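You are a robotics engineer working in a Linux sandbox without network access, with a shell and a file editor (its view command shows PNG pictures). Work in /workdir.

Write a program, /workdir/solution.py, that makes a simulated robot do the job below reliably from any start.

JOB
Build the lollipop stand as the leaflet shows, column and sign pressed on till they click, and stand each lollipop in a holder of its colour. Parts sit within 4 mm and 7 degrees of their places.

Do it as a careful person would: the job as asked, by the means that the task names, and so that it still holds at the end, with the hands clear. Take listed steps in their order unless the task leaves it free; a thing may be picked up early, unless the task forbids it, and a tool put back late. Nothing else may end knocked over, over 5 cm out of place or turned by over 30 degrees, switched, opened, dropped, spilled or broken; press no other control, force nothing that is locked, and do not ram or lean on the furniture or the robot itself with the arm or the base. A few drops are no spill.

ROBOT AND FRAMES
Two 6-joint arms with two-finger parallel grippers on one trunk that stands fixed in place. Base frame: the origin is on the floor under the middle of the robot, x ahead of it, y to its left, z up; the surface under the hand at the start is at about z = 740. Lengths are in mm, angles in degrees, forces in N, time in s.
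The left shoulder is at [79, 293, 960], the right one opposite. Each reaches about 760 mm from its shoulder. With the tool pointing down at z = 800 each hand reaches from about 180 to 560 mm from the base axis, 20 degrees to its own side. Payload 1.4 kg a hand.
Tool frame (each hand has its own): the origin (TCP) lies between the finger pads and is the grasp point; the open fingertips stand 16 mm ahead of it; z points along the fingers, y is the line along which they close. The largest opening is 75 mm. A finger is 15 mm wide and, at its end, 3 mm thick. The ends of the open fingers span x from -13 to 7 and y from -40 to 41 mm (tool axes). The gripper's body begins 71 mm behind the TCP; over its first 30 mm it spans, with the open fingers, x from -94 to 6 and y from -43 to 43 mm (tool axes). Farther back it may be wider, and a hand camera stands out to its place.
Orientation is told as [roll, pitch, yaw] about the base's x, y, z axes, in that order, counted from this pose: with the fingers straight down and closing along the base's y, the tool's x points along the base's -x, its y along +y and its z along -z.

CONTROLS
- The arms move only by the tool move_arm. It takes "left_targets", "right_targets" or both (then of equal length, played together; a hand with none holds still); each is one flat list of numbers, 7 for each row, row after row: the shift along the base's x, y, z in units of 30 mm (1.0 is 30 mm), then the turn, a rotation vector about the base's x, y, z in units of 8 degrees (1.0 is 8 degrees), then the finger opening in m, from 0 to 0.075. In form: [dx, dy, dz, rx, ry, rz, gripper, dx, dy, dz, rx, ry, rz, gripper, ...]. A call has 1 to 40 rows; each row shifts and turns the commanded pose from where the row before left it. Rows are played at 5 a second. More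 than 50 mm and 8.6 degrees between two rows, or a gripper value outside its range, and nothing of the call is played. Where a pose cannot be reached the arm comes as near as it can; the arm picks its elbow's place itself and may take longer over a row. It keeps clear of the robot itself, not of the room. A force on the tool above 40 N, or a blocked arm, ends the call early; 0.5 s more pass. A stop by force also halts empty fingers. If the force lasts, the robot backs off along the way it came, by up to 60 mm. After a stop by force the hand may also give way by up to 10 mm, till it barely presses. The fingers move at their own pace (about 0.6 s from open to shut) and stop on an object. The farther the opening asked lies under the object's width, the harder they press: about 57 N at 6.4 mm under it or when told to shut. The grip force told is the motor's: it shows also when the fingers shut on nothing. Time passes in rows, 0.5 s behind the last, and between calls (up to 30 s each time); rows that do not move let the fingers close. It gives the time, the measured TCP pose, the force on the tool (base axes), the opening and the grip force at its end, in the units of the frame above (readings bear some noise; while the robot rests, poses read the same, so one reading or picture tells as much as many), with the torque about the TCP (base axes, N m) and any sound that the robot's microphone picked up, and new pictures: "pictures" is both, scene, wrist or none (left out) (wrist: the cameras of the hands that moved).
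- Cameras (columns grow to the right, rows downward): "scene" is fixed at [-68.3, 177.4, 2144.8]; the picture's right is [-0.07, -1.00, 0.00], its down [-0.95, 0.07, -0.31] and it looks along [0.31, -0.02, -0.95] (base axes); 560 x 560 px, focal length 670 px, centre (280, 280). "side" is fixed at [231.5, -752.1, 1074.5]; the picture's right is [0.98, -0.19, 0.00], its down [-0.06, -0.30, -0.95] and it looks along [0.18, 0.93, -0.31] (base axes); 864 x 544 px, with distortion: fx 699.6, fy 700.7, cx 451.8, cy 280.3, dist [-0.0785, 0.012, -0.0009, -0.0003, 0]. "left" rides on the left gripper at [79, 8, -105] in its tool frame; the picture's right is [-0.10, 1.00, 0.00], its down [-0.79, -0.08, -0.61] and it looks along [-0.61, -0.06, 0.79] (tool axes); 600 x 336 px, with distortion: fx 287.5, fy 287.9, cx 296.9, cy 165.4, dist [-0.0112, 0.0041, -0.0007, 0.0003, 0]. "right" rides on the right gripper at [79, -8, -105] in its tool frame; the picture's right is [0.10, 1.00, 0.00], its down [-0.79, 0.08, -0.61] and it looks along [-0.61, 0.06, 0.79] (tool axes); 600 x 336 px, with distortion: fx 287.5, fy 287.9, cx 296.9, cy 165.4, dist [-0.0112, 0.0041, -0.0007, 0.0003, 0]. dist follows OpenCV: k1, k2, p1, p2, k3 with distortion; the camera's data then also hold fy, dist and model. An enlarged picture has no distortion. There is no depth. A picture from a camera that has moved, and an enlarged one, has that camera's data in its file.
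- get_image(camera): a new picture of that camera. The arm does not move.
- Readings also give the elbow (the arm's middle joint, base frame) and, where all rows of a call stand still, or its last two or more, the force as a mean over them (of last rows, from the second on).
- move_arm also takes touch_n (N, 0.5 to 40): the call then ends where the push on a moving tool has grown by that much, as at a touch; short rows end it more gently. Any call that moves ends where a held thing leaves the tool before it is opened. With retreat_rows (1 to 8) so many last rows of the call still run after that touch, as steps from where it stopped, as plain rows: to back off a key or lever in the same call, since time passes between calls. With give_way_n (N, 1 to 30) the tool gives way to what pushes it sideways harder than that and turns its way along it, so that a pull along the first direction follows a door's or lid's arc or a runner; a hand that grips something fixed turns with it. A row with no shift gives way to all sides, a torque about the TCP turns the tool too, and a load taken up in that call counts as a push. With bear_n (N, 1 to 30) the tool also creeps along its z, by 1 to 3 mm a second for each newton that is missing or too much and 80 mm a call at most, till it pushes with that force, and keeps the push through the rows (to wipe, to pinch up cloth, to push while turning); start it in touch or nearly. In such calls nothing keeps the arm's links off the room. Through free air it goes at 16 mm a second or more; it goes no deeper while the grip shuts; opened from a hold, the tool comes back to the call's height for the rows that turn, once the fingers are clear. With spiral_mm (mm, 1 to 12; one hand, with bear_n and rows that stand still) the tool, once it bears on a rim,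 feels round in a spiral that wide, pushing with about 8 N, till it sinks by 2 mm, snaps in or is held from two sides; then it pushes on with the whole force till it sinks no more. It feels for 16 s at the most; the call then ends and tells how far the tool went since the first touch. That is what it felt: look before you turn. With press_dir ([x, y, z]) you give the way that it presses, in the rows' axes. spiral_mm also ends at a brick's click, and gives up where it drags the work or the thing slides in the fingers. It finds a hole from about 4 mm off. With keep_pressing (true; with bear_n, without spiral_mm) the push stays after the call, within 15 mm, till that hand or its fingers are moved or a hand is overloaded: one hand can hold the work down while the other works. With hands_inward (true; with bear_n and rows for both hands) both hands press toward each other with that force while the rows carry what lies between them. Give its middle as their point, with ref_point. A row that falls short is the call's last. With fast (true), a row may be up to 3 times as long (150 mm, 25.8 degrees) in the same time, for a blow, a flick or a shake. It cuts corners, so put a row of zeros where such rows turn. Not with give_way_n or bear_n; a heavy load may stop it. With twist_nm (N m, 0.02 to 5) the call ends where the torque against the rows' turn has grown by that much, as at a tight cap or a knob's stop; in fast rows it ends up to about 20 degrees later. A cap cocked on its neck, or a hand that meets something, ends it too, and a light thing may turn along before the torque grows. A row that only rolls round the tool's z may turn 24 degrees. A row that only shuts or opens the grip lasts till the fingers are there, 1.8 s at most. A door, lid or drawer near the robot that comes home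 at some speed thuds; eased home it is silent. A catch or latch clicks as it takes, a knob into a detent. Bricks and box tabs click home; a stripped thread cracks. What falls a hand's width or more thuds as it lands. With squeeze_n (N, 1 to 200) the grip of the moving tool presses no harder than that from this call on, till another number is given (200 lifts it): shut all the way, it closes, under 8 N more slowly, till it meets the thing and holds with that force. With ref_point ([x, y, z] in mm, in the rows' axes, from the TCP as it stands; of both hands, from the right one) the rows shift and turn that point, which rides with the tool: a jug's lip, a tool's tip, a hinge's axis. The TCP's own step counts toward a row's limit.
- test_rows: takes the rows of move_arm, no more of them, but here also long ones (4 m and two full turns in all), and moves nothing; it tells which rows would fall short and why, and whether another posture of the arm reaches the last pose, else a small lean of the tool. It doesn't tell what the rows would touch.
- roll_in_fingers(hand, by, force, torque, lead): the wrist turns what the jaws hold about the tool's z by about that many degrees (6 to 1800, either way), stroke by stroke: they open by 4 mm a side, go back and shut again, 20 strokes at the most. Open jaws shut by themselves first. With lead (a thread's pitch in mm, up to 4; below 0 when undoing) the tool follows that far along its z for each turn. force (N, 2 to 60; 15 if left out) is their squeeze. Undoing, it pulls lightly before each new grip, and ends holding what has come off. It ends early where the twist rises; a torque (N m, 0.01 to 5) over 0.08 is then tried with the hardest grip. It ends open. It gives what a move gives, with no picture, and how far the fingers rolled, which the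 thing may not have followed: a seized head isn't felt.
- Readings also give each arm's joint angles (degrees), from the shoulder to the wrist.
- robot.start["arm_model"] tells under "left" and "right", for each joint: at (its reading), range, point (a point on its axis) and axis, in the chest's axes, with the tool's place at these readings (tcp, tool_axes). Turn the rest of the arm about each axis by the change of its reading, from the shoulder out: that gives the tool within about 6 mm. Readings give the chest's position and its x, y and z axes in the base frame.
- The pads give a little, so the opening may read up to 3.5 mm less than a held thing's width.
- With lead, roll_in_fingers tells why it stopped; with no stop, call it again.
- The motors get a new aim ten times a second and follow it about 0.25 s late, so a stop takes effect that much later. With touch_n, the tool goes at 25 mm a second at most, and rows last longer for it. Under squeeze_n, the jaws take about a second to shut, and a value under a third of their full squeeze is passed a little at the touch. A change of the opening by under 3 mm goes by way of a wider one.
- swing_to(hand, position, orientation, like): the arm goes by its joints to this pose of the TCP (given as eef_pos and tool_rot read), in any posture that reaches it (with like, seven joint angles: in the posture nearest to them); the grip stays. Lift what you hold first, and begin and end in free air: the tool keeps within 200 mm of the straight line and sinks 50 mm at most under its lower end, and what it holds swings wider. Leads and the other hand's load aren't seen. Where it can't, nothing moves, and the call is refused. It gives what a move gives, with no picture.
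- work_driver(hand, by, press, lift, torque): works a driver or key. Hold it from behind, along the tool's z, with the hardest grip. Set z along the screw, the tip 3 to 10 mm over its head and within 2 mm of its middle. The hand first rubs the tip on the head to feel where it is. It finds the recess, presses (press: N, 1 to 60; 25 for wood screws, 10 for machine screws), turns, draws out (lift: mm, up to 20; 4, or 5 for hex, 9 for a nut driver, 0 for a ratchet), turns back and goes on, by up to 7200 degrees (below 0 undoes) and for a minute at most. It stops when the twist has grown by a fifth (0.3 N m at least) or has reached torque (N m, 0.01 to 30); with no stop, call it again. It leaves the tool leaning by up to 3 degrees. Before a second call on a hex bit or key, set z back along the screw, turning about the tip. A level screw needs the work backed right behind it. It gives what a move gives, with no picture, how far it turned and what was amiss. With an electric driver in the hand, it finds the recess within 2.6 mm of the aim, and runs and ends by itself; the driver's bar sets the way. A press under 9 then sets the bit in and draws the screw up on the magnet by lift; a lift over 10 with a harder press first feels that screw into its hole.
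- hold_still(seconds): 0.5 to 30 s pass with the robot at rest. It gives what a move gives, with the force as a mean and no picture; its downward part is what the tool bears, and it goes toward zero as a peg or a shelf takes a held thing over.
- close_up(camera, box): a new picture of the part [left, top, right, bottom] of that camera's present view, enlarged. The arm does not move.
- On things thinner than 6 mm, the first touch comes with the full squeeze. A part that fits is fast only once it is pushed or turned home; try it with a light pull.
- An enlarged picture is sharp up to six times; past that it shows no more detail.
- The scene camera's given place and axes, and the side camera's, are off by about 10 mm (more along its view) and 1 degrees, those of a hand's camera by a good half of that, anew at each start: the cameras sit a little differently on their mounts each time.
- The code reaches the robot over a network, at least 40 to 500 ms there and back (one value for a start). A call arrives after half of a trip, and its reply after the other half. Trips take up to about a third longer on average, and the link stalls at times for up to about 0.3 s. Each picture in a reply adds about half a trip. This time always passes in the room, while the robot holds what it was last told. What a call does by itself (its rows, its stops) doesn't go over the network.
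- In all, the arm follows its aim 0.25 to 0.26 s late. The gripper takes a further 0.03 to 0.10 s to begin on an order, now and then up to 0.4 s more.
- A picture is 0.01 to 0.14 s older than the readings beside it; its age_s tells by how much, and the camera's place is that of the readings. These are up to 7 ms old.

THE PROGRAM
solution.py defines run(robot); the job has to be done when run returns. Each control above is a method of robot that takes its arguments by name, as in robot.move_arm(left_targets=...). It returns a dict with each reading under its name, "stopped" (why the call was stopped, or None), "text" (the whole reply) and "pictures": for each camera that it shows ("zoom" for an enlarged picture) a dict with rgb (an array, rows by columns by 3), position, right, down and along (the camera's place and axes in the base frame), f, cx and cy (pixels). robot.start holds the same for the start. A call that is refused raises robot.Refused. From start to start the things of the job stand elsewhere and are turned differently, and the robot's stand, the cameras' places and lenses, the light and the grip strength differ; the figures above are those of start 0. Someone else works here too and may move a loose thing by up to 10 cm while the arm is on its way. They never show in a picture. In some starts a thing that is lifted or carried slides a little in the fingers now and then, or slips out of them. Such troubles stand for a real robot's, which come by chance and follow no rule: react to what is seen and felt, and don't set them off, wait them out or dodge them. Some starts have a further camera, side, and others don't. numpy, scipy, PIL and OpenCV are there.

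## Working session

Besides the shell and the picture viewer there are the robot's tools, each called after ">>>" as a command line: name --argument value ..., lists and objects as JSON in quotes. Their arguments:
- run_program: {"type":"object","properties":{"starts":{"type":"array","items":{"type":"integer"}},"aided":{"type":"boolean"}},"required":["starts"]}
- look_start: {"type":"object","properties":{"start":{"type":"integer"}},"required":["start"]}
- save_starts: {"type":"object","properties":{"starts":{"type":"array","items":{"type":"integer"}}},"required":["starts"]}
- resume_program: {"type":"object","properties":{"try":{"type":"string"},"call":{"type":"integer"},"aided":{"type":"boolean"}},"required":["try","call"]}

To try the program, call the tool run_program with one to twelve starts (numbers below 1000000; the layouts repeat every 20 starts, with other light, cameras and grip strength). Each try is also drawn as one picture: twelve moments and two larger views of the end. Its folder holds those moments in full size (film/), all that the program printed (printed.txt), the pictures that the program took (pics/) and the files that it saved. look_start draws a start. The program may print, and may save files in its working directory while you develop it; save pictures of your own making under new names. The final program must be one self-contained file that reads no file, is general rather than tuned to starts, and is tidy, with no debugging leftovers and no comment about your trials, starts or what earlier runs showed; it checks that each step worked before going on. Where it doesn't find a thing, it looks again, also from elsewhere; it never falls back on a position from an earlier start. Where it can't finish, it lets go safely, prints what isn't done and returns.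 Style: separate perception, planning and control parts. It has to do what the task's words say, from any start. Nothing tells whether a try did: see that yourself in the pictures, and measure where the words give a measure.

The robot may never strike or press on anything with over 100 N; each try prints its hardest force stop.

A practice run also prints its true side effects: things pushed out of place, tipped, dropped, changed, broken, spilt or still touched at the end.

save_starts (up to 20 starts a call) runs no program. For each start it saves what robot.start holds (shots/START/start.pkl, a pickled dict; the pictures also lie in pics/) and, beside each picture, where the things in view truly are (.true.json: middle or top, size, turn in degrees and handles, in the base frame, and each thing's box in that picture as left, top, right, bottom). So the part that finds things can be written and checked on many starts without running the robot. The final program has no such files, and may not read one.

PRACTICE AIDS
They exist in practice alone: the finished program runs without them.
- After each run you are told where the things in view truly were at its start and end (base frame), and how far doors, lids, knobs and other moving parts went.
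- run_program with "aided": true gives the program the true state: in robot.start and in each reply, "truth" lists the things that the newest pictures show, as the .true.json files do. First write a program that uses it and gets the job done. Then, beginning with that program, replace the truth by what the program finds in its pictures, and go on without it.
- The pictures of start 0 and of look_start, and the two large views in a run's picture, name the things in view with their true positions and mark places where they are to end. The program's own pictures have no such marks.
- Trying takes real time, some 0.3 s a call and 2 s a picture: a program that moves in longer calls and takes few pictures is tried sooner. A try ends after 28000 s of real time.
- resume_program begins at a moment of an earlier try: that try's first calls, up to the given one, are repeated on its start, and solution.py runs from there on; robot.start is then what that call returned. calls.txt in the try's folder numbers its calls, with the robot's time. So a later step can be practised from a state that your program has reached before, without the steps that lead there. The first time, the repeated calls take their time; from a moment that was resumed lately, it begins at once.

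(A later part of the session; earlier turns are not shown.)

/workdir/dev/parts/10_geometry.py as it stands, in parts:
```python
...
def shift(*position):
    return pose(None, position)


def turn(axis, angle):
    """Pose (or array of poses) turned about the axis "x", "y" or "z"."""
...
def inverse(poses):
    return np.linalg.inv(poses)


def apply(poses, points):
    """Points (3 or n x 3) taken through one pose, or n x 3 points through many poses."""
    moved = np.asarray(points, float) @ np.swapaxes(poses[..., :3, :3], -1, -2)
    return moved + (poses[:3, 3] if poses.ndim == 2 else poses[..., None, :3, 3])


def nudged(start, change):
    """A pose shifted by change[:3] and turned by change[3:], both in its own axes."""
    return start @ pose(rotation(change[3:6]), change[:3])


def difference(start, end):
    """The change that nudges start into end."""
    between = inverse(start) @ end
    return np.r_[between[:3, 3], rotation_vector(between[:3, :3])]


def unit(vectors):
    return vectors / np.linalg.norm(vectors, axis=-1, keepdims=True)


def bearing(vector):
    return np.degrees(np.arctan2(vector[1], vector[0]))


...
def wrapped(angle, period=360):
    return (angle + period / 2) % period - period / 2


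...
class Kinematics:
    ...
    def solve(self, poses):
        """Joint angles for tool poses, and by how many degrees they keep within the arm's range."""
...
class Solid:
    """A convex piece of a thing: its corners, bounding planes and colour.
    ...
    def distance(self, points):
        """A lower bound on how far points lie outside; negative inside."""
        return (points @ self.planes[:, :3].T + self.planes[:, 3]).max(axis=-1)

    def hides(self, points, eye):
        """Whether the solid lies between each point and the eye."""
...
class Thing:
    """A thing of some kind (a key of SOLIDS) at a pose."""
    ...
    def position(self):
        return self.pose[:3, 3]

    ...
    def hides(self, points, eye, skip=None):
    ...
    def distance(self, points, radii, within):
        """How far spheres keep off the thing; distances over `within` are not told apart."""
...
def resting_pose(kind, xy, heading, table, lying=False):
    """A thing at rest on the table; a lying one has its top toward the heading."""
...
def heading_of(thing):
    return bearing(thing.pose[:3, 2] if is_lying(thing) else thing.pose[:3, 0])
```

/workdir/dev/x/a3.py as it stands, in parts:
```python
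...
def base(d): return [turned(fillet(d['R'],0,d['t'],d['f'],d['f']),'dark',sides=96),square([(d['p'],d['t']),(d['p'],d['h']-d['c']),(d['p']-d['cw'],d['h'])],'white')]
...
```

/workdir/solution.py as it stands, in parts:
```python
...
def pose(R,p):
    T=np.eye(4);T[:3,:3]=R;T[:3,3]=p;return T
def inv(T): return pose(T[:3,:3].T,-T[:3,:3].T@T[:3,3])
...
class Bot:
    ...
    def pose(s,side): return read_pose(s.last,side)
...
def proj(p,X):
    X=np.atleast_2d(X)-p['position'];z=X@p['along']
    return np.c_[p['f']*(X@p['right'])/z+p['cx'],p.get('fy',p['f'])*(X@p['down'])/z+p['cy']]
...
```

View /workdir/view/a.png

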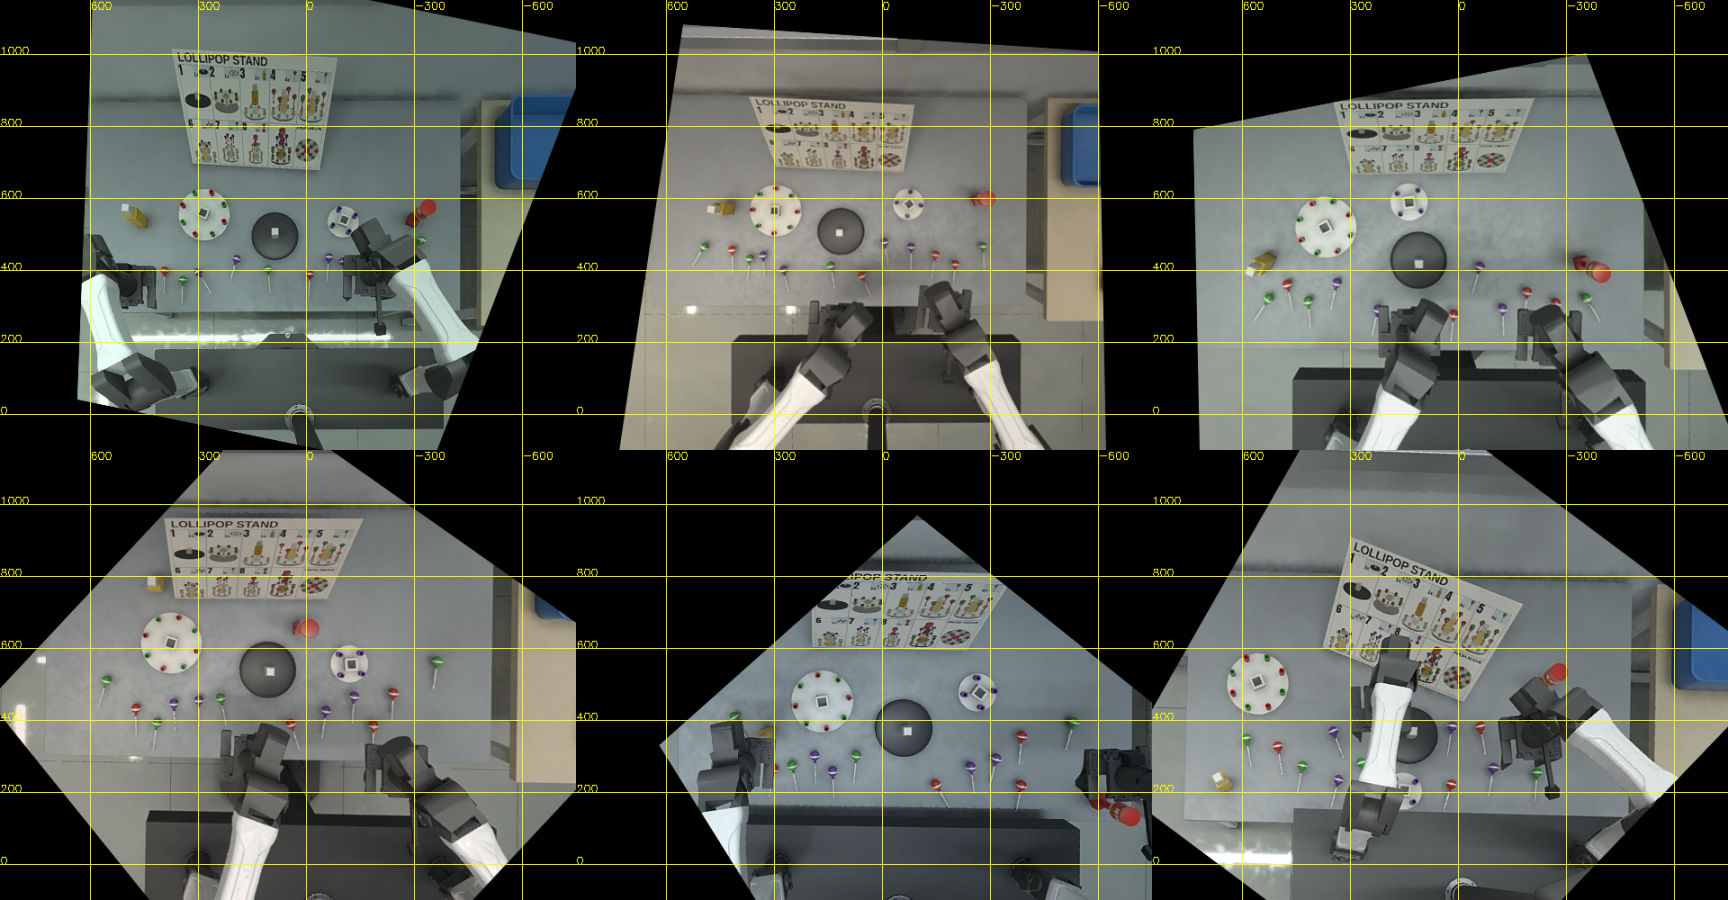

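```bash
cd /workdir; cat > dev/parts/20_perception.py <<'E'

# ======================================================================================
# Perception
# ======================================================================================

def likeness(rgb, colour):
    """How much white-balanced pixels have one of the strong colours, from about 0 to 1."""
    r, g, b = rgb[..., 0], rgb[..., 1], rgb[..., 2]
    if colour == "printed":
        return np.maximum(likeness(rgb, "red"), likeness(rgb, "yellow"))
    excess = {"red": lambda: r - np.maximum(g, b) - np.abs(g - b),
              "green": lambda: 1.2 * (g - np.maximum(r, b)),
              "purple": lambda: 1.2 * np.minimum(b - g, 3 * (r - g)),
              "yellow": lambda: np.minimum(r, g) - b - np.abs(r - g) / 2}[colour]()
    return np.clip(excess / (np.maximum(np.maximum(r, g), b) + 10), 0, 1)


def sample(image, pixels, outside=0):
    """Values of an image at pixel positions (..., 2)."""
    flat = np.asarray(pixels, np.float32).reshape(-1, 2)
    padded = np.resize(flat, (-(-len(flat) // 1024), 1024, 2))
    values = cv2.remap(image, padded, None, cv2.INTER_LINEAR, borderValue=(outside,) * 4)
    values = values.reshape(-1, *image.shape[2:])[:len(flat)]
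    return values.reshape(*np.shape(pixels)[:-1], *image.shape[2:])


def camera_pose(picture):
    left, _, right = np.linalg.svd(np.c_[picture["right"], picture["down"], picture["along"]])
    return pose(left @ right, picture["position"])


class Lens:
    """The projection of a camera, from points in its own axes to pixels."""

    def __init__(self, picture):
        self.focal = np.array([picture["f"], picture.get("fy", picture["f"])])
        self.centre = np.array([picture["cx"], picture["cy"]]) - 0.5
        self.radial = np.array(picture.get("dist", (0, 0))[:2], float)
        self.size = np.array(picture["rgb"].shape[1::-1])

    def _stretch(self, flat):
        square = np.minimum((flat ** 2).sum(axis=-1, keepdims=True), 2.0)
        return 1 + square * (self.radial[0] + square * self.radial[1])

    def pixels(self, points):
        flat = points[..., :2] / np.maximum(points[..., 2:], 1.0)
        return flat * self._stretch(flat) * self.focal + self.centre

    def ray(self, pixel):
        flat = bent = (np.asarray(pixel) - self.centre) / self.focal
        for _ in range(3):
            flat = bent / self._stretch(flat)
        return unit(np.r_[flat, 1.0])

    def shows(self, pixels, border=3):
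        return ((pixels > border) & (pixels < self.size - 1 - border)).all(axis=-1)


class View:
    """A white-balanced picture with the place of its camera."""

    def __init__(self, picture, place):
        self.lens = Lens(picture)
        self.pose = place
        image = picture["rgb"].astype(np.float32)
        pixels = image[::4, ::4].reshape(-1, 3)
        grey = pixels[(pixels.min(1) > 0.72 * pixels.max(1)) & (pixels.min(1) > 50) & (pixels.max(1) < 245)]
        tint = np.median(grey / grey.mean(1, keepdims=True), axis=0) if len(grey) > 200 else np.ones(3)
        self.image = image / tint.astype(np.float32)
        self.grey = self.image.mean(axis=2)
        self._masks = {}

    @property
    def eye(self):
        return self.pose[:3, 3]

    def pixels(self, points):
        return self.lens.pixels(apply(inverse(self.pose), points))

    def on_plane(self, pixel, height):
        ray = self.pose[:3, :3] @ self.lens.ray(pixel)
        return self.eye + ray * (height - self.eye[2]) / min(ray[2], -1e-3)

    def scale(self, point):
        """Pixels to the millimetre at a point."""
        return self.lens.focal[0] / max(apply(inverse(self.pose), point)[2], 1.0)

    def mask(self, colour):
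        if colour not in self._masks:
            self._masks[colour] = np.clip((likeness(self.image, colour) - 0.2) / 0.2, 0, 1)
        return self._masks[colour]


# ---- Fitting a model to the edges in a picture ---------------------------------------

def outline(thing, solid, view, spacing):
    """Points on a solid's outline (in the thing's axes) and their outward normals in the picture."""
    pixels = view.pixels(apply(thing.pose, solid.points))
    first = cv2.convexHull(pixels.astype(np.float32), returnPoints=False)[:, 0]
    second = np.roll(first, -1)
    sides = pixels[second] - pixels[first]
    lengths = np.linalg.norm(sides, axis=1) + 1e-9
    ends = np.r_[0, np.cumsum(lengths)]
    spacing = max(spacing, ends[-1] / 400)
    marks = np.arange(spacing / 2, ends[-1], spacing)
    k = np.searchsorted(ends, marks) - 1
    depths = np.maximum(apply(inverse(view.pose) @ thing.pose, solid.points)[:, 2], 1.0)
    share = (marks - ends[k]) / lengths[k]
    share = share / depths[second[k]] / (share / depths[second[k]] + (1 - share) / depths[first[k]])
    points = solid.points[first[k]] * (1 - share[:, None]) + solid.points[second[k]] * share[:, None]
    return points, np.c_[sides[k, 1], -sides[k, 0]] / lengths[k, None]


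def visible_outline(thing, solid, view, others, spacing=4):
    points, normals = outline(thing, solid, view, spacing)
    placed = apply(thing.pose, points)
    keep = view.lens.shows(view.pixels(placed))
    if solid.shown:
        keep &= solid.shown(points, apply(inverse(thing.pose), view.eye))
    for other in [thing, *others]:
        if keep.any():
            keep[keep] = ~other.hides(placed[keep], view.eye, skip=solid if other is thing else None)
    return points[keep], normals[keep]


def nearest_edges(view, pixels, normals, colour, reach):
    """Along each normal, the offset of the likeliest edge of a solid of that colour (or NaN)."""
    offsets = np.arange(-np.ceil(reach) - 5, np.ceil(reach) + 5.1, 0.5)
    across = np.c_[-normals[:, 1], normals[:, 0]]
    lines = pixels[:, None] + offsets[None, :, None] * normals[:, None]
    lines = np.clip([lines + side * across[:, None] for side in (-1, 0, 1)], 0, view.lens.size - 1)
    profiles = sample(view.image, lines).mean(axis=0)
    slopes = 2 * np.linalg.norm(gaussian_filter1d(profiles, 1.5, axis=1, order=1), axis=2)
    smooth = gaussian_filter1d(profiles, 1.0, axis=1)
    inside, outside = np.roll(smooth, 4, axis=1), np.roll(smooth, -4, axis=1)
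    contrast = slopes / (smooth.max(axis=2) + 25)
    if colour in ("white", "dark"):
        neutral = inside.min(axis=2) + 12 > 0.72 * inside.max(axis=2)
        brighter = inside.mean(axis=2) > outside.mean(axis=2)
        merit = np.sqrt(contrast) * neutral * (np.where(brighter, 1, 0.7) if colour == "white" else ~brighter)
    else:
        step = likeness(inside, colour) - likeness(outside, colour)
        merit = np.sqrt(contrast) * np.where(step > 0.12, np.sqrt(np.abs(step)), 0)
    peaks = (slopes >= np.roll(slopes, 1, axis=1)) & (slopes > np.roll(slopes, -1, axis=1)) & (contrast > 0.022)
    merit = merit * peaks * (np.abs(offsets) <= reach) * np.exp(-0.7 * (offsets / reach) ** 2)
    best, rows = np.clip(merit.argmax(axis=1), 1, len(offsets) - 2), np.arange(len(pixels))
    before, peak, after = (slopes[rows, best + k] for k in (-1, 0, 1))
    fraction = 0.5 * (before - after) / np.minimum(before - 2 * peak + after, -1e-6)
    return np.where(merit[rows, best] > 0, offsets[best] + 0.5 * fraction, np.nan)


def trace(things, view, others, reach):
    """Outline points of things (base frame), with their normals and the edge found for each."""
    traced = [np.zeros((0, 7))]
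    for thing in things:
        rest = [other for other in [*things, *others] if other is not thing]
        for solid in thing.solids:
            if solid.colour:
                points, normals = visible_outline(thing, solid, view, rest)
                if len(points):
                    points = apply(thing.pose, points)
                    pixels = view.pixels(points)
                    offsets = nearest_edges(view, pixels, normals, solid.colour, reach)
                    traced.append(np.c_[points, normals, pixels + offsets[:, None] * normals])
    traced = np.vstack(traced)
    return traced[:, :3], traced[:, 3:5], traced[:, 5:]


class Fit:
    """A fitted pose, its covariance in its own axes, and the share of the outline that was seen."""

    def __init__(self, place, covariance=None, support=0.0, count=0):
        self.pose = place
        self.covariance = covariance
        self.support = support
        self.count = count


def fit_pose(things, view, spread, reach=4.0, others=(), frame=None):
    """Move rigidly joined things till their outlines lie on the picture's edges.

    spread: how far frame (the first thing's pose unless given) may shift along and turn about
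    the base's axes. reach: how many mm off the outlines may be at first.
    """
    start = current = things[0].pose if frame is None else frame
    offsets = [inverse(start) @ thing.pose for thing in things]
    axes = np.kron(np.eye(2), start[:3, :3])
    prior = axes.T @ np.diag(1 / np.square(spread, dtype=float)) @ axes
    widest = np.clip(reach * view.scale(things[0].middle), 3, 40)
    for window in [*np.geomspace(widest, 2.5, 2 + int(np.log2(widest / 2.5) * 1.3)), 2.5]:
        moved = [Thing(t.kind, current @ offset, t.solids) for t, offset in zip(things, offsets)]
        points, normals, edges = trace(moved, view, others, window)
        found = ~np.isnan(edges[:, 0])
        if found.sum() < 12:
            return Fit(start)
        local, normals, edges = apply(inverse(current), points[found]), normals[found], edges[found]

        def misfit(place):
            return ((view.pixels(apply(place, local)) - edges) * normals).sum(axis=1)

        for _ in range(3):
            errors = misfit(current)
            slopes = np.array([misfit(nudged(current, step)) - errors for step in np.eye(6) * 0.01]).T * 100
            weights = 0.25 / (1 + (errors / max(window / 4, 0.7)) ** 2)
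            information = (slopes.T * weights) @ slopes + prior
            pull = slopes.T @ (weights * errors) + prior @ difference(start, current)
            current = nudged(current, -np.linalg.solve(information, pull))
    close = int((np.abs(misfit(current)) < 1.3).sum())
    return Fit(current, np.linalg.inv(information), close / len(points), close)


def best_fit(candidates, view, spread, reach=4.0, others=()):
    fits = [fit_pose([candidate], view, spread, reach, others) for candidate in candidates]
    return max(fits, key=lambda fit: fit.support)


FLAT = (15, 15, 0.3, 0.1, 0.1, 25)


# ---- Finding things on the table -----------------------------------------------------

class Plan:
    """A picture resampled on a level plane, as a map with x along its rows and y along its columns."""

    CELL = 2.0

    def __init__(self, view, height, region):
        self.view = view
        (self.x0, x1), (self.y0, y1) = region
        xs, ys = np.meshgrid(np.arange(self.x0, x1, self.CELL), np.arange(self.y0, y1, self.CELL), indexing="ij")
        self.pixels = view.pixels(np.stack([xs, ys, np.full(xs.shape, height)], axis=-1))

    def of(self, image):
        cell = self.CELL * self.view.scale(self.view.on_plane(self.view.lens.size / 2, TABLE_HEIGHT))
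        return sample(cv2.GaussianBlur(image, (0, 0), max(0.3, 0.4 * cell)), self.pixels)

    def around(self, values, inner, outer):
        """Mean of a map over a ring round each cell."""
        steps = np.arange(-(outer // self.CELL), outer // self.CELL + 1) * self.CELL
        radii = np.hypot(*np.meshgrid(steps, steps))
        ring = ((radii >= inner) & (radii <= outer)).astype(np.float32)
        return cv2.filter2D(values, -1, ring / ring.sum(), borderType=cv2.BORDER_CONSTANT)

    def at_offset(self, values, offset):
        return np.roll(values, np.round(-np.asarray(offset) / self.CELL).astype(int), axis=(0, 1))

    def peaks(self, score, floor, apart):
        """(cell, xy) of the local maxima over floor, the best first."""
        cells = np.argwhere((score == maximum_filter(score, int(apart / self.CELL) * 2 + 1)) & (score > floor))
        cells = sorted(map(tuple, cells), key=lambda cell: -score[cell])
        return [(cell, np.array([self.x0, self.y0]) + np.array(cell) * self.CELL) for cell in cells]


def find_base(view, table, region):
    """A dark disc with a bright post, on a lighter table."""
    plan = Plan(view, table + 12, region)
    light = np.log(plan.of(view.grey) + 10)
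    disc = plan.around(light, 40, 70)
    spread = np.sqrt(np.maximum(plan.around(light ** 2, 40, 70) - disc ** 2, 0))
    post = maximum_filter(plan.around(light, 0, 8), 17)
    score = np.minimum(plan.around(light, 86, 100) - disc, post - disc - 0.3) - spread
    for _, xy in plan.peaks(score, 0.1, 60)[:3]:
        disc_fit = fit_pose([Thing("base", resting_pose("base", xy, 0, table), SOLIDS["base"][:1])],
                            view, (15, 15, 0.3, 0.1, 0.1, 0.1), 14)
        if disc_fit.support > 0.45:
            turns = [Thing("base", disc_fit.pose @ turn("z", a), SOLIDS["base"][1:]) for a in (0, 30, -30)]
            post_fit = best_fit(turns, view, (3, 3, 0.3, 0.1, 0.1, 25), 5)
            if post_fit.support > 0.4:
                yaw = wrapped(bearing(post_fit.pose[:3, 0]), 90)
                return Thing("base", resting_pose("base", disc_fit.pose[:3, 3], yaw, table))
    return None


def find_tier(kind, view, height, region):
    """The ring of coloured holders of a tier whose foot is at that height."""
    plan = Plan(view, height + 15, region)
    spots = {}
    for colour in {colour for colour, _ in HOLDERS[kind]}:
        mask = plan.of(view.mask(colour))
        spots[colour] = np.clip(plan.around(mask, 0, 7) - 1.5 * plan.around(mask, 13, 19), 0, 0.6) / 0.6
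    yaws = np.arange(0, 90, 3.0)
    scores = np.array([np.mean([plan.at_offset(spots[colour], apply(turn("z", yaw), (*centre, 0))[:2])
                                for colour, centre in HOLDERS[kind]], axis=0) for yaw in yaws])
    for cell, xy in plan.peaks(scores.max(axis=0), 0.45, 40)[:3]:
        guess = Thing(kind, resting_pose(kind, xy, yaws[scores[:, cell[0], cell[1]].argmax()], height))
        fit = fit_pose([guess], view, (10, 10, 8, 1.5, 1.5, 10), 5)
        if fit.support > 0.5:
            centre = view.on_plane(view.pixels(apply(fit.pose, (0, 0, 15))), height + 15)
            return Thing(kind, resting_pose(kind, centre, bearing(fit.pose[:3, 0]), height))
    return None


def silhouette(thing, view, corner, shape, colours):
    """Where a thing shows those colours, in a window of the picture."""
    canvas = np.zeros(shape, np.float32)
    for solid in sorted(thing.solids, key=lambda s: -np.linalg.norm(apply(thing.pose, s.centre) - view.eye)):
        hull = cv2.convexHull(np.round((view.pixels(apply(thing.pose, solid.points)) - corner) * 8).astype(np.int32))
        cv2.fillConvexPoly(canvas, hull, float(solid.colour in colours), shift=3)
    return canvas


def find_tall_part(kind, view, table, region):
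    """The column or the sign, standing or lying, from the shape of its patch of colour."""
    colours = ("yellow",) if kind == "column" else ("red", "printed")
    mask = (view.mask("yellow" if kind == "column" else "printed") > 0.5).astype(np.uint8)
    size = int(8 * view.scale(view.on_plane(view.lens.size / 2, table))) | 1
    mask = cv2.morphologyEx(mask, cv2.MORPH_CLOSE, cv2.getStructuringElement(cv2.MORPH_ELLIPSE, (size, size)))
    count, labels, boxes, centres = cv2.connectedComponentsWithStats(mask)
    best_score, best = 0.55, None
    for label in range(1, count):
        spot = view.on_plane(centres[label], table + 45)
        area = boxes[label, 4] / view.scale(spot) ** 2
        if not (650 < area < 16000 and all(low < v < high for v, (low, high) in zip(spot, region))):
            continue
        border = int(60 * view.scale(spot))
        corner = np.maximum(boxes[label, :2] - border, 0)
        right, bottom = boxes[label, :2] + boxes[label, 2:4] + border
        patch = (labels[corner[1]:bottom, corner[0]:right] == label).astype(np.float32)
        for lying, heading in [(False, a) for a in range(0, 90, 15)] + [(True, a) for a in range(0, 360, 12)]:
            level = table + (17 if lying else 60)
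            xy = view.on_plane(centres[label], level)
            for _ in range(3):
                guess = Thing(kind, resting_pose(kind, xy, heading, table, lying))
                drawn = silhouette(guess, view, corner, patch.shape, colours)
                moments = cv2.moments(drawn)
                if moments["m00"] < 1:
                    break
                middle = corner + np.array([moments["m10"], moments["m01"]]) / moments["m00"]
                xy = xy + view.on_plane(centres[label], level) - view.on_plane(middle, level)
            score = (drawn * patch).sum() / np.maximum(drawn, patch).sum() - 0.06 * lying
            if score > best_score:
                fit = fit_pose([guess], view, (5, 5, 3, 1, 1, 12), 5)
                if score * 0.5 + fit.support * 0.5 > 0.6:
                    best_score = score
                    best = Thing(kind, resting_pose(kind, Thing(kind, fit.pose).middle,
                                                    heading_of(Thing(kind, fit.pose)), table, lying))
    return best


def stick_heading(view, xy, table):
    """The heading of a lying lollipop with its ball at xy, and how plainly its stick shows."""
    headings = np.arange(0, 360, 1.5)
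    poses = shift(xy[0], xy[1], 0) @ turn("z", headings) @ resting_pose("red", (0, 0), 0, table)
    points = apply(poses, [(0, 0, -along) for along in np.arange(27, 78, 2.5)])
    sideways = 4.8 * unit(np.cross(points - view.eye, poses[:, None, :3, 2]))
    light = cv2.GaussianBlur(view.image.min(axis=2), (0, 0), max(0.4, 0.6 * view.scale(poses[0, :3, 3])))
    middle, left, right = (sample(light, view.pixels(points + k * sideways)) for k in (0, 1, -1))
    ridges = (middle - (left + right) / 2 - np.abs(left - right) / 4) / (middle + 10)
    scores = gaussian_filter1d(np.clip(ridges, -0.05, 0.16).mean(axis=1), 1.0, mode="wrap")
    return headings[scores.argmax()], scores.max()


def find_lollipops(view, table, region, colours=LOLLIPOPS):
    """Lollipops lying at that height: a ball of colour with a bright stick."""
    plan = Plan(view, table + BALL_RADIUS, region)
    found = []
    for colour in colours:
        mask = plan.of(view.mask(colour))
        fill = plan.around(mask, 0, 13)
        for _, xy in plan.peaks(np.where(plan.around(mask, 20, 26) < 0.3, fill, 0), 0.42, 10):
            heading, plainness = stick_heading(view, xy, table)
            if plainness > 0.045 and all(np.linalg.norm(other.position[:2] - xy) > 18 for other in found):
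                found.append(Thing(colour, resting_pose(colour, xy, heading, table)))
    return found


def find_leaflet(view, base):
    """The leaflet's easel behind the base, as an obstacle: a bright sheet leaning back."""
    width, back, top = 210, 149, 257
    sheet = np.array([(0, -width, 0), (0, width, 0), (back, width, top), (back, -width, top)], float)
    shares = np.linspace(0.08, 0.92, 10)[:, None]
    rim = np.vstack([a + shares * (b - a) for a, b in zip(sheet, np.roll(sheet, -1, axis=0))])
    inward = np.repeat(unit(np.roll(sheet, -2, axis=0) - np.roll(sheet, -1, axis=0)), len(shares), axis=0)
    paper = cv2.GaussianBlur(np.log(view.image[..., :2].mean(axis=2) + 10), (0, 0), 0.8)
    centre, steps = np.array([base.position[0] + 210, base.position[1], 0]), np.array([9, 9, 3.0])
    for counts in ((13, 26, 13), (4, 4, 4)):
        grid = centre + steps * np.stack(np.meshgrid(*[np.arange(-n, n + 1) for n in counts]), -1).reshape(-1, 3)
        poses = turn("z", grid[:, 2])
        poses[:, :3, 3] = np.c_[grid[:, :2], np.full(len(grid), base.position[2])]
        inside, outside = (sample(paper, view.pixels(apply(poses, rim + k * inward)), np.nan) for k in (6, -6))
        scores = np.nan_to_num(np.clip(inside - outside, -0.1, 0.12)).mean(axis=1)
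        centre, steps = grid[scores.argmax()], steps / 4
    easel = Solid([*sheet, (230, -width, 0), (230, width, 0)])
    return Thing("leaflet", poses[scores.argmax()], [easel], doubt=8.0), scores.max()


def find_things(view, table, region, kinds):
    """Loose things of those kinds that rest on the table within region ((x from, to), (y from, to))."""
    found = [find_tier(kind, view, table, region) for kind in kinds if kind in HOLDERS]
    found += [find_tall_part(kind, view, table, region) for kind in kinds if kind in ("column", "sign")]
    found = [thing for thing in found if thing]
    lollipops = find_lollipops(view, table, region, [kind for kind in kinds if kind in LOLLIPOPS])
    return found + [thing for thing in lollipops
                    if not any(part.distance(thing.position[None], np.zeros(1), 20)[0] < 6 for part in found)]

E
cat > dev/build.sh <<'E'
#!/bin/bash
# usage: build.sh [extra.py]  -> solution.py ; always refreshes dev/lib.py
cd /workdir; cat dev/parts/*.py > dev/lib.py
if [ "$1" = lib ]; then exit 0; fi
cat dev/lib.py "$@" > solution.py
E
chmod +x dev/build.sh; dev/build.sh lib
cat > dev/dv.py <<'E'
import sys,pickle,json,time,glob; sys.path.insert(0,'/workdir/dev')
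from lib import *
np.set_printoptions(precision=2,suppress=True,linewidth=200)
KIND={'cherry lollipop':'red','apple lollipop':'green','grape lollipop':'purple','large stand tier':'large tier','small stand tier':'small tier','stand column':'column','stand sign':'sign'}
def true_things(T):
    out=[]
    for t in T:
        k=KIND[t['name']];c=np.array(t['centre'])
        if k in LOLLIPOPS:
            h=t['yaw']+90;th=Thing(k,resting_pose(k,c[:2]+33.7*np.array([np.cos(np.radians(h)),np.sin(np.radians(h))]),h,740))
        else: th=Thing(k,resting_pose(k,c,t['yaw'],740))
        th.box=t.get('box');out.append(th)
    return out
def draw(view,things,k=1,im=None,col=(0,255,255),others=()):
    if im is None: im=cv2.resize(np.clip(view.image,0,255).astype(np.uint8),None,fx=k,fy=k,interpolation=cv2.INTER_CUBIC)
    for t in things:
        for s in t.solids:
            if s.colour is None and t.kind in LOLLIPOPS: continue
            sh=s.shown;s.shown=None
            P,_=visible_outline(t,s,view,[o for o in [*things,*others] if o is not t],3/k);s.shown=sh
            for p in view.pixels(apply(t.pose,P)):
                x,y=np.round((p+.5)*k-.5).astype(int);im[y,x]=col
    return im
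def mont(ims,cols,name='/workdir/view/a.png',scale=1):
    h=max(i.shape[0] for i in ims);w=max(i.shape[1] for i in ims);n=-(-len(ims)//cols);M=np.zeros((n*h,cols*w,3),np.uint8)
    for k,i in enumerate(ims): M[k//cols*h:k//cols*h+i.shape[0],k%cols*w:k%cols*w+i.shape[1]]=i
    cv2.imwrite(name,cv2.resize(M,None,fx=scale,fy=scale,interpolation=cv2.INTER_AREA)[...,::-1])
E
cat > dev/x/t1.py <<'E'
import sys; sys.path.insert(0,'/workdir/dev')
from dv import *
ims=[];REG=((130,860),(-700,800))
for s in map(int,sys.argv[1:]):
    p=pickle.load(open(f'shots/{s}/start.pkl','rb'))['pictures']['scene'];v=View(p,camera_pose(p));t0=time.time()
    T=true_things(json.load(open(f'shots/{s}/pics/000_scene.true.json'))['things'])
    b=find_base(v,740,REG);F=find_things(v,740,REG,PARTS+LOLLIPOPS);L,ls=find_leaflet(v,b) if b else (None,0)
    E=[];bad=[];used=set()
    for f in F:
        c=min([t for t in T if t.kind==f.kind],key=lambda t:np.linalg.norm(t.position-f.position));d=np.linalg.norm(c.position-f.position)
        a=wrapped(heading_of(f)-heading_of(c),360 if f.kind in LOLLIPOPS else 90)
        if d>50 or abs(a)>9: bad.append((f.kind,f.position[:2].round().tolist(),int(d),int(a)))
        if d<50: used.add(id(c));E.append(d)
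    print(s,'base',b and (b.position[:2].round(),round(heading_of(b))),'leaf',L and ((L.position-b.position)[:2].round(),round(heading_of(L)),round(float(ls),3)),'err',int(np.median(E)),'bad',bad,'miss',[t.kind[:3] for t in T if id(t) not in used],round(time.time()-t0,1))
    ims.append(draw(v,F+[x for x in (b,L) if x]))
mont(ims[:6],3)
E
python3 dev/x/t1.py 9 8 6 13 2 19 0 1 3 4 5 7 10 11 12 14 15 16 17 18
```

```text
9 base None leaf None err 34 bad [('red', [514.0, 8.0], 127, -114), ('red', [588.0, 64.0], 220, -20), ('red', [568.0, 74.0], 212, -68)] miss ['gre', 'red', 'col', 'sig'] 2.6
8 base None leaf None err 16 bad [] miss ['red', 'red', 'pur', 'col'] 2.5
6 base (array([380., -57.]), 0) leaf (array([217.,  40.]), -2, 0.077) err 31 bad [('sign', [180.0, -593.0], 46, -19), ('red', [142.0, -686.0], 353, -93), ('red', [168.0, -646.0], 308, 105), ('green', [412.0, 410.0], 21, -102)] miss ['red', 'col'] 4.2
13 base None leaf None err 12 bad [] miss ['col'] 3.0
2 base None leaf None err 13 bad [('red', [328.0, -260.0], 16, -80)] miss ['col', 'sig'] 2.7
19 base None leaf None err 26 bad [] miss ['red', 'gre', 'gre', 'red', 'gre', 'gre', 'pur', 'pur', 'pur', 'pur', 'col', 'sig'] 1.8
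0 base None leaf None err 22 bad [] miss ['sma', 'pur', 'col', 'sig'] 3.4
1 base (array([430., 111.]), 3) leaf (array([241., -25.]), 0, 0.09) err 11 bad [('red', [318.0, -266.0], 13, -71)] miss ['gre', 'pur', 'col', 'sig'] 4.6
3 base None leaf None err 17 bad [] miss ['col'] 3.3
4 base (array([405.,  55.]), 2) leaf (array([214.,  14.]), 4, 0.108) err 24 bad [] miss ['red', 'red', 'red', 'gre', 'pur', 'col'] 3.2
5 base (array([482.,  -4.]), 0) leaf (array([187., -43.]), -7, 0.087) err 22 bad [('red', [492.0, -486.0], 180, 68), ('red', [534.0, -496.0], 197, 81)] miss ['gre', 'col', 'sig'] 2.8
7 base None leaf None err 21 bad [('column', [597.0, 526.0], 20, -11), ('red', [830.0, -18.0], 421, -79)] miss ['red', 'gre', 'red', 'gre', 'pur'] 3.0
10 base None leaf None err 8 bad [] miss ['red', 'red', 'gre', 'pur', 'sig'] 2.2
11 base None leaf None err 7 bad [] miss ['col', 'sig'] 3.3
12 base None leaf None err 18 bad [('red', [380.0, -278.0], 118, 29)] miss ['red', 'red', 'pur', 'pur', 'sig'] 3.3
14 base None leaf None err 18 bad [('purple', [398.0, -170.0], 18, -61)] miss ['col'] 2.7
15 base None leaf None err 15 bad [] miss ['gre', 'pur', 'col'] 2.5
16 base None leaf None err 16 bad [] miss ['sig'] 3.1
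17 base None leaf None err 32 bad [('red', [674.0, -132.0], 268, -74)] miss ['sma', 'gre', 'red', 'gre', 'col', 'sig'] 2.9
18 base (array([426.,  27.]), 1) leaf (array([228., -40.]), 1, 0.099) err 11 bad [] miss ['red', 'gre', 'red', 'gre', 'col', 'sig'] 3.4
```

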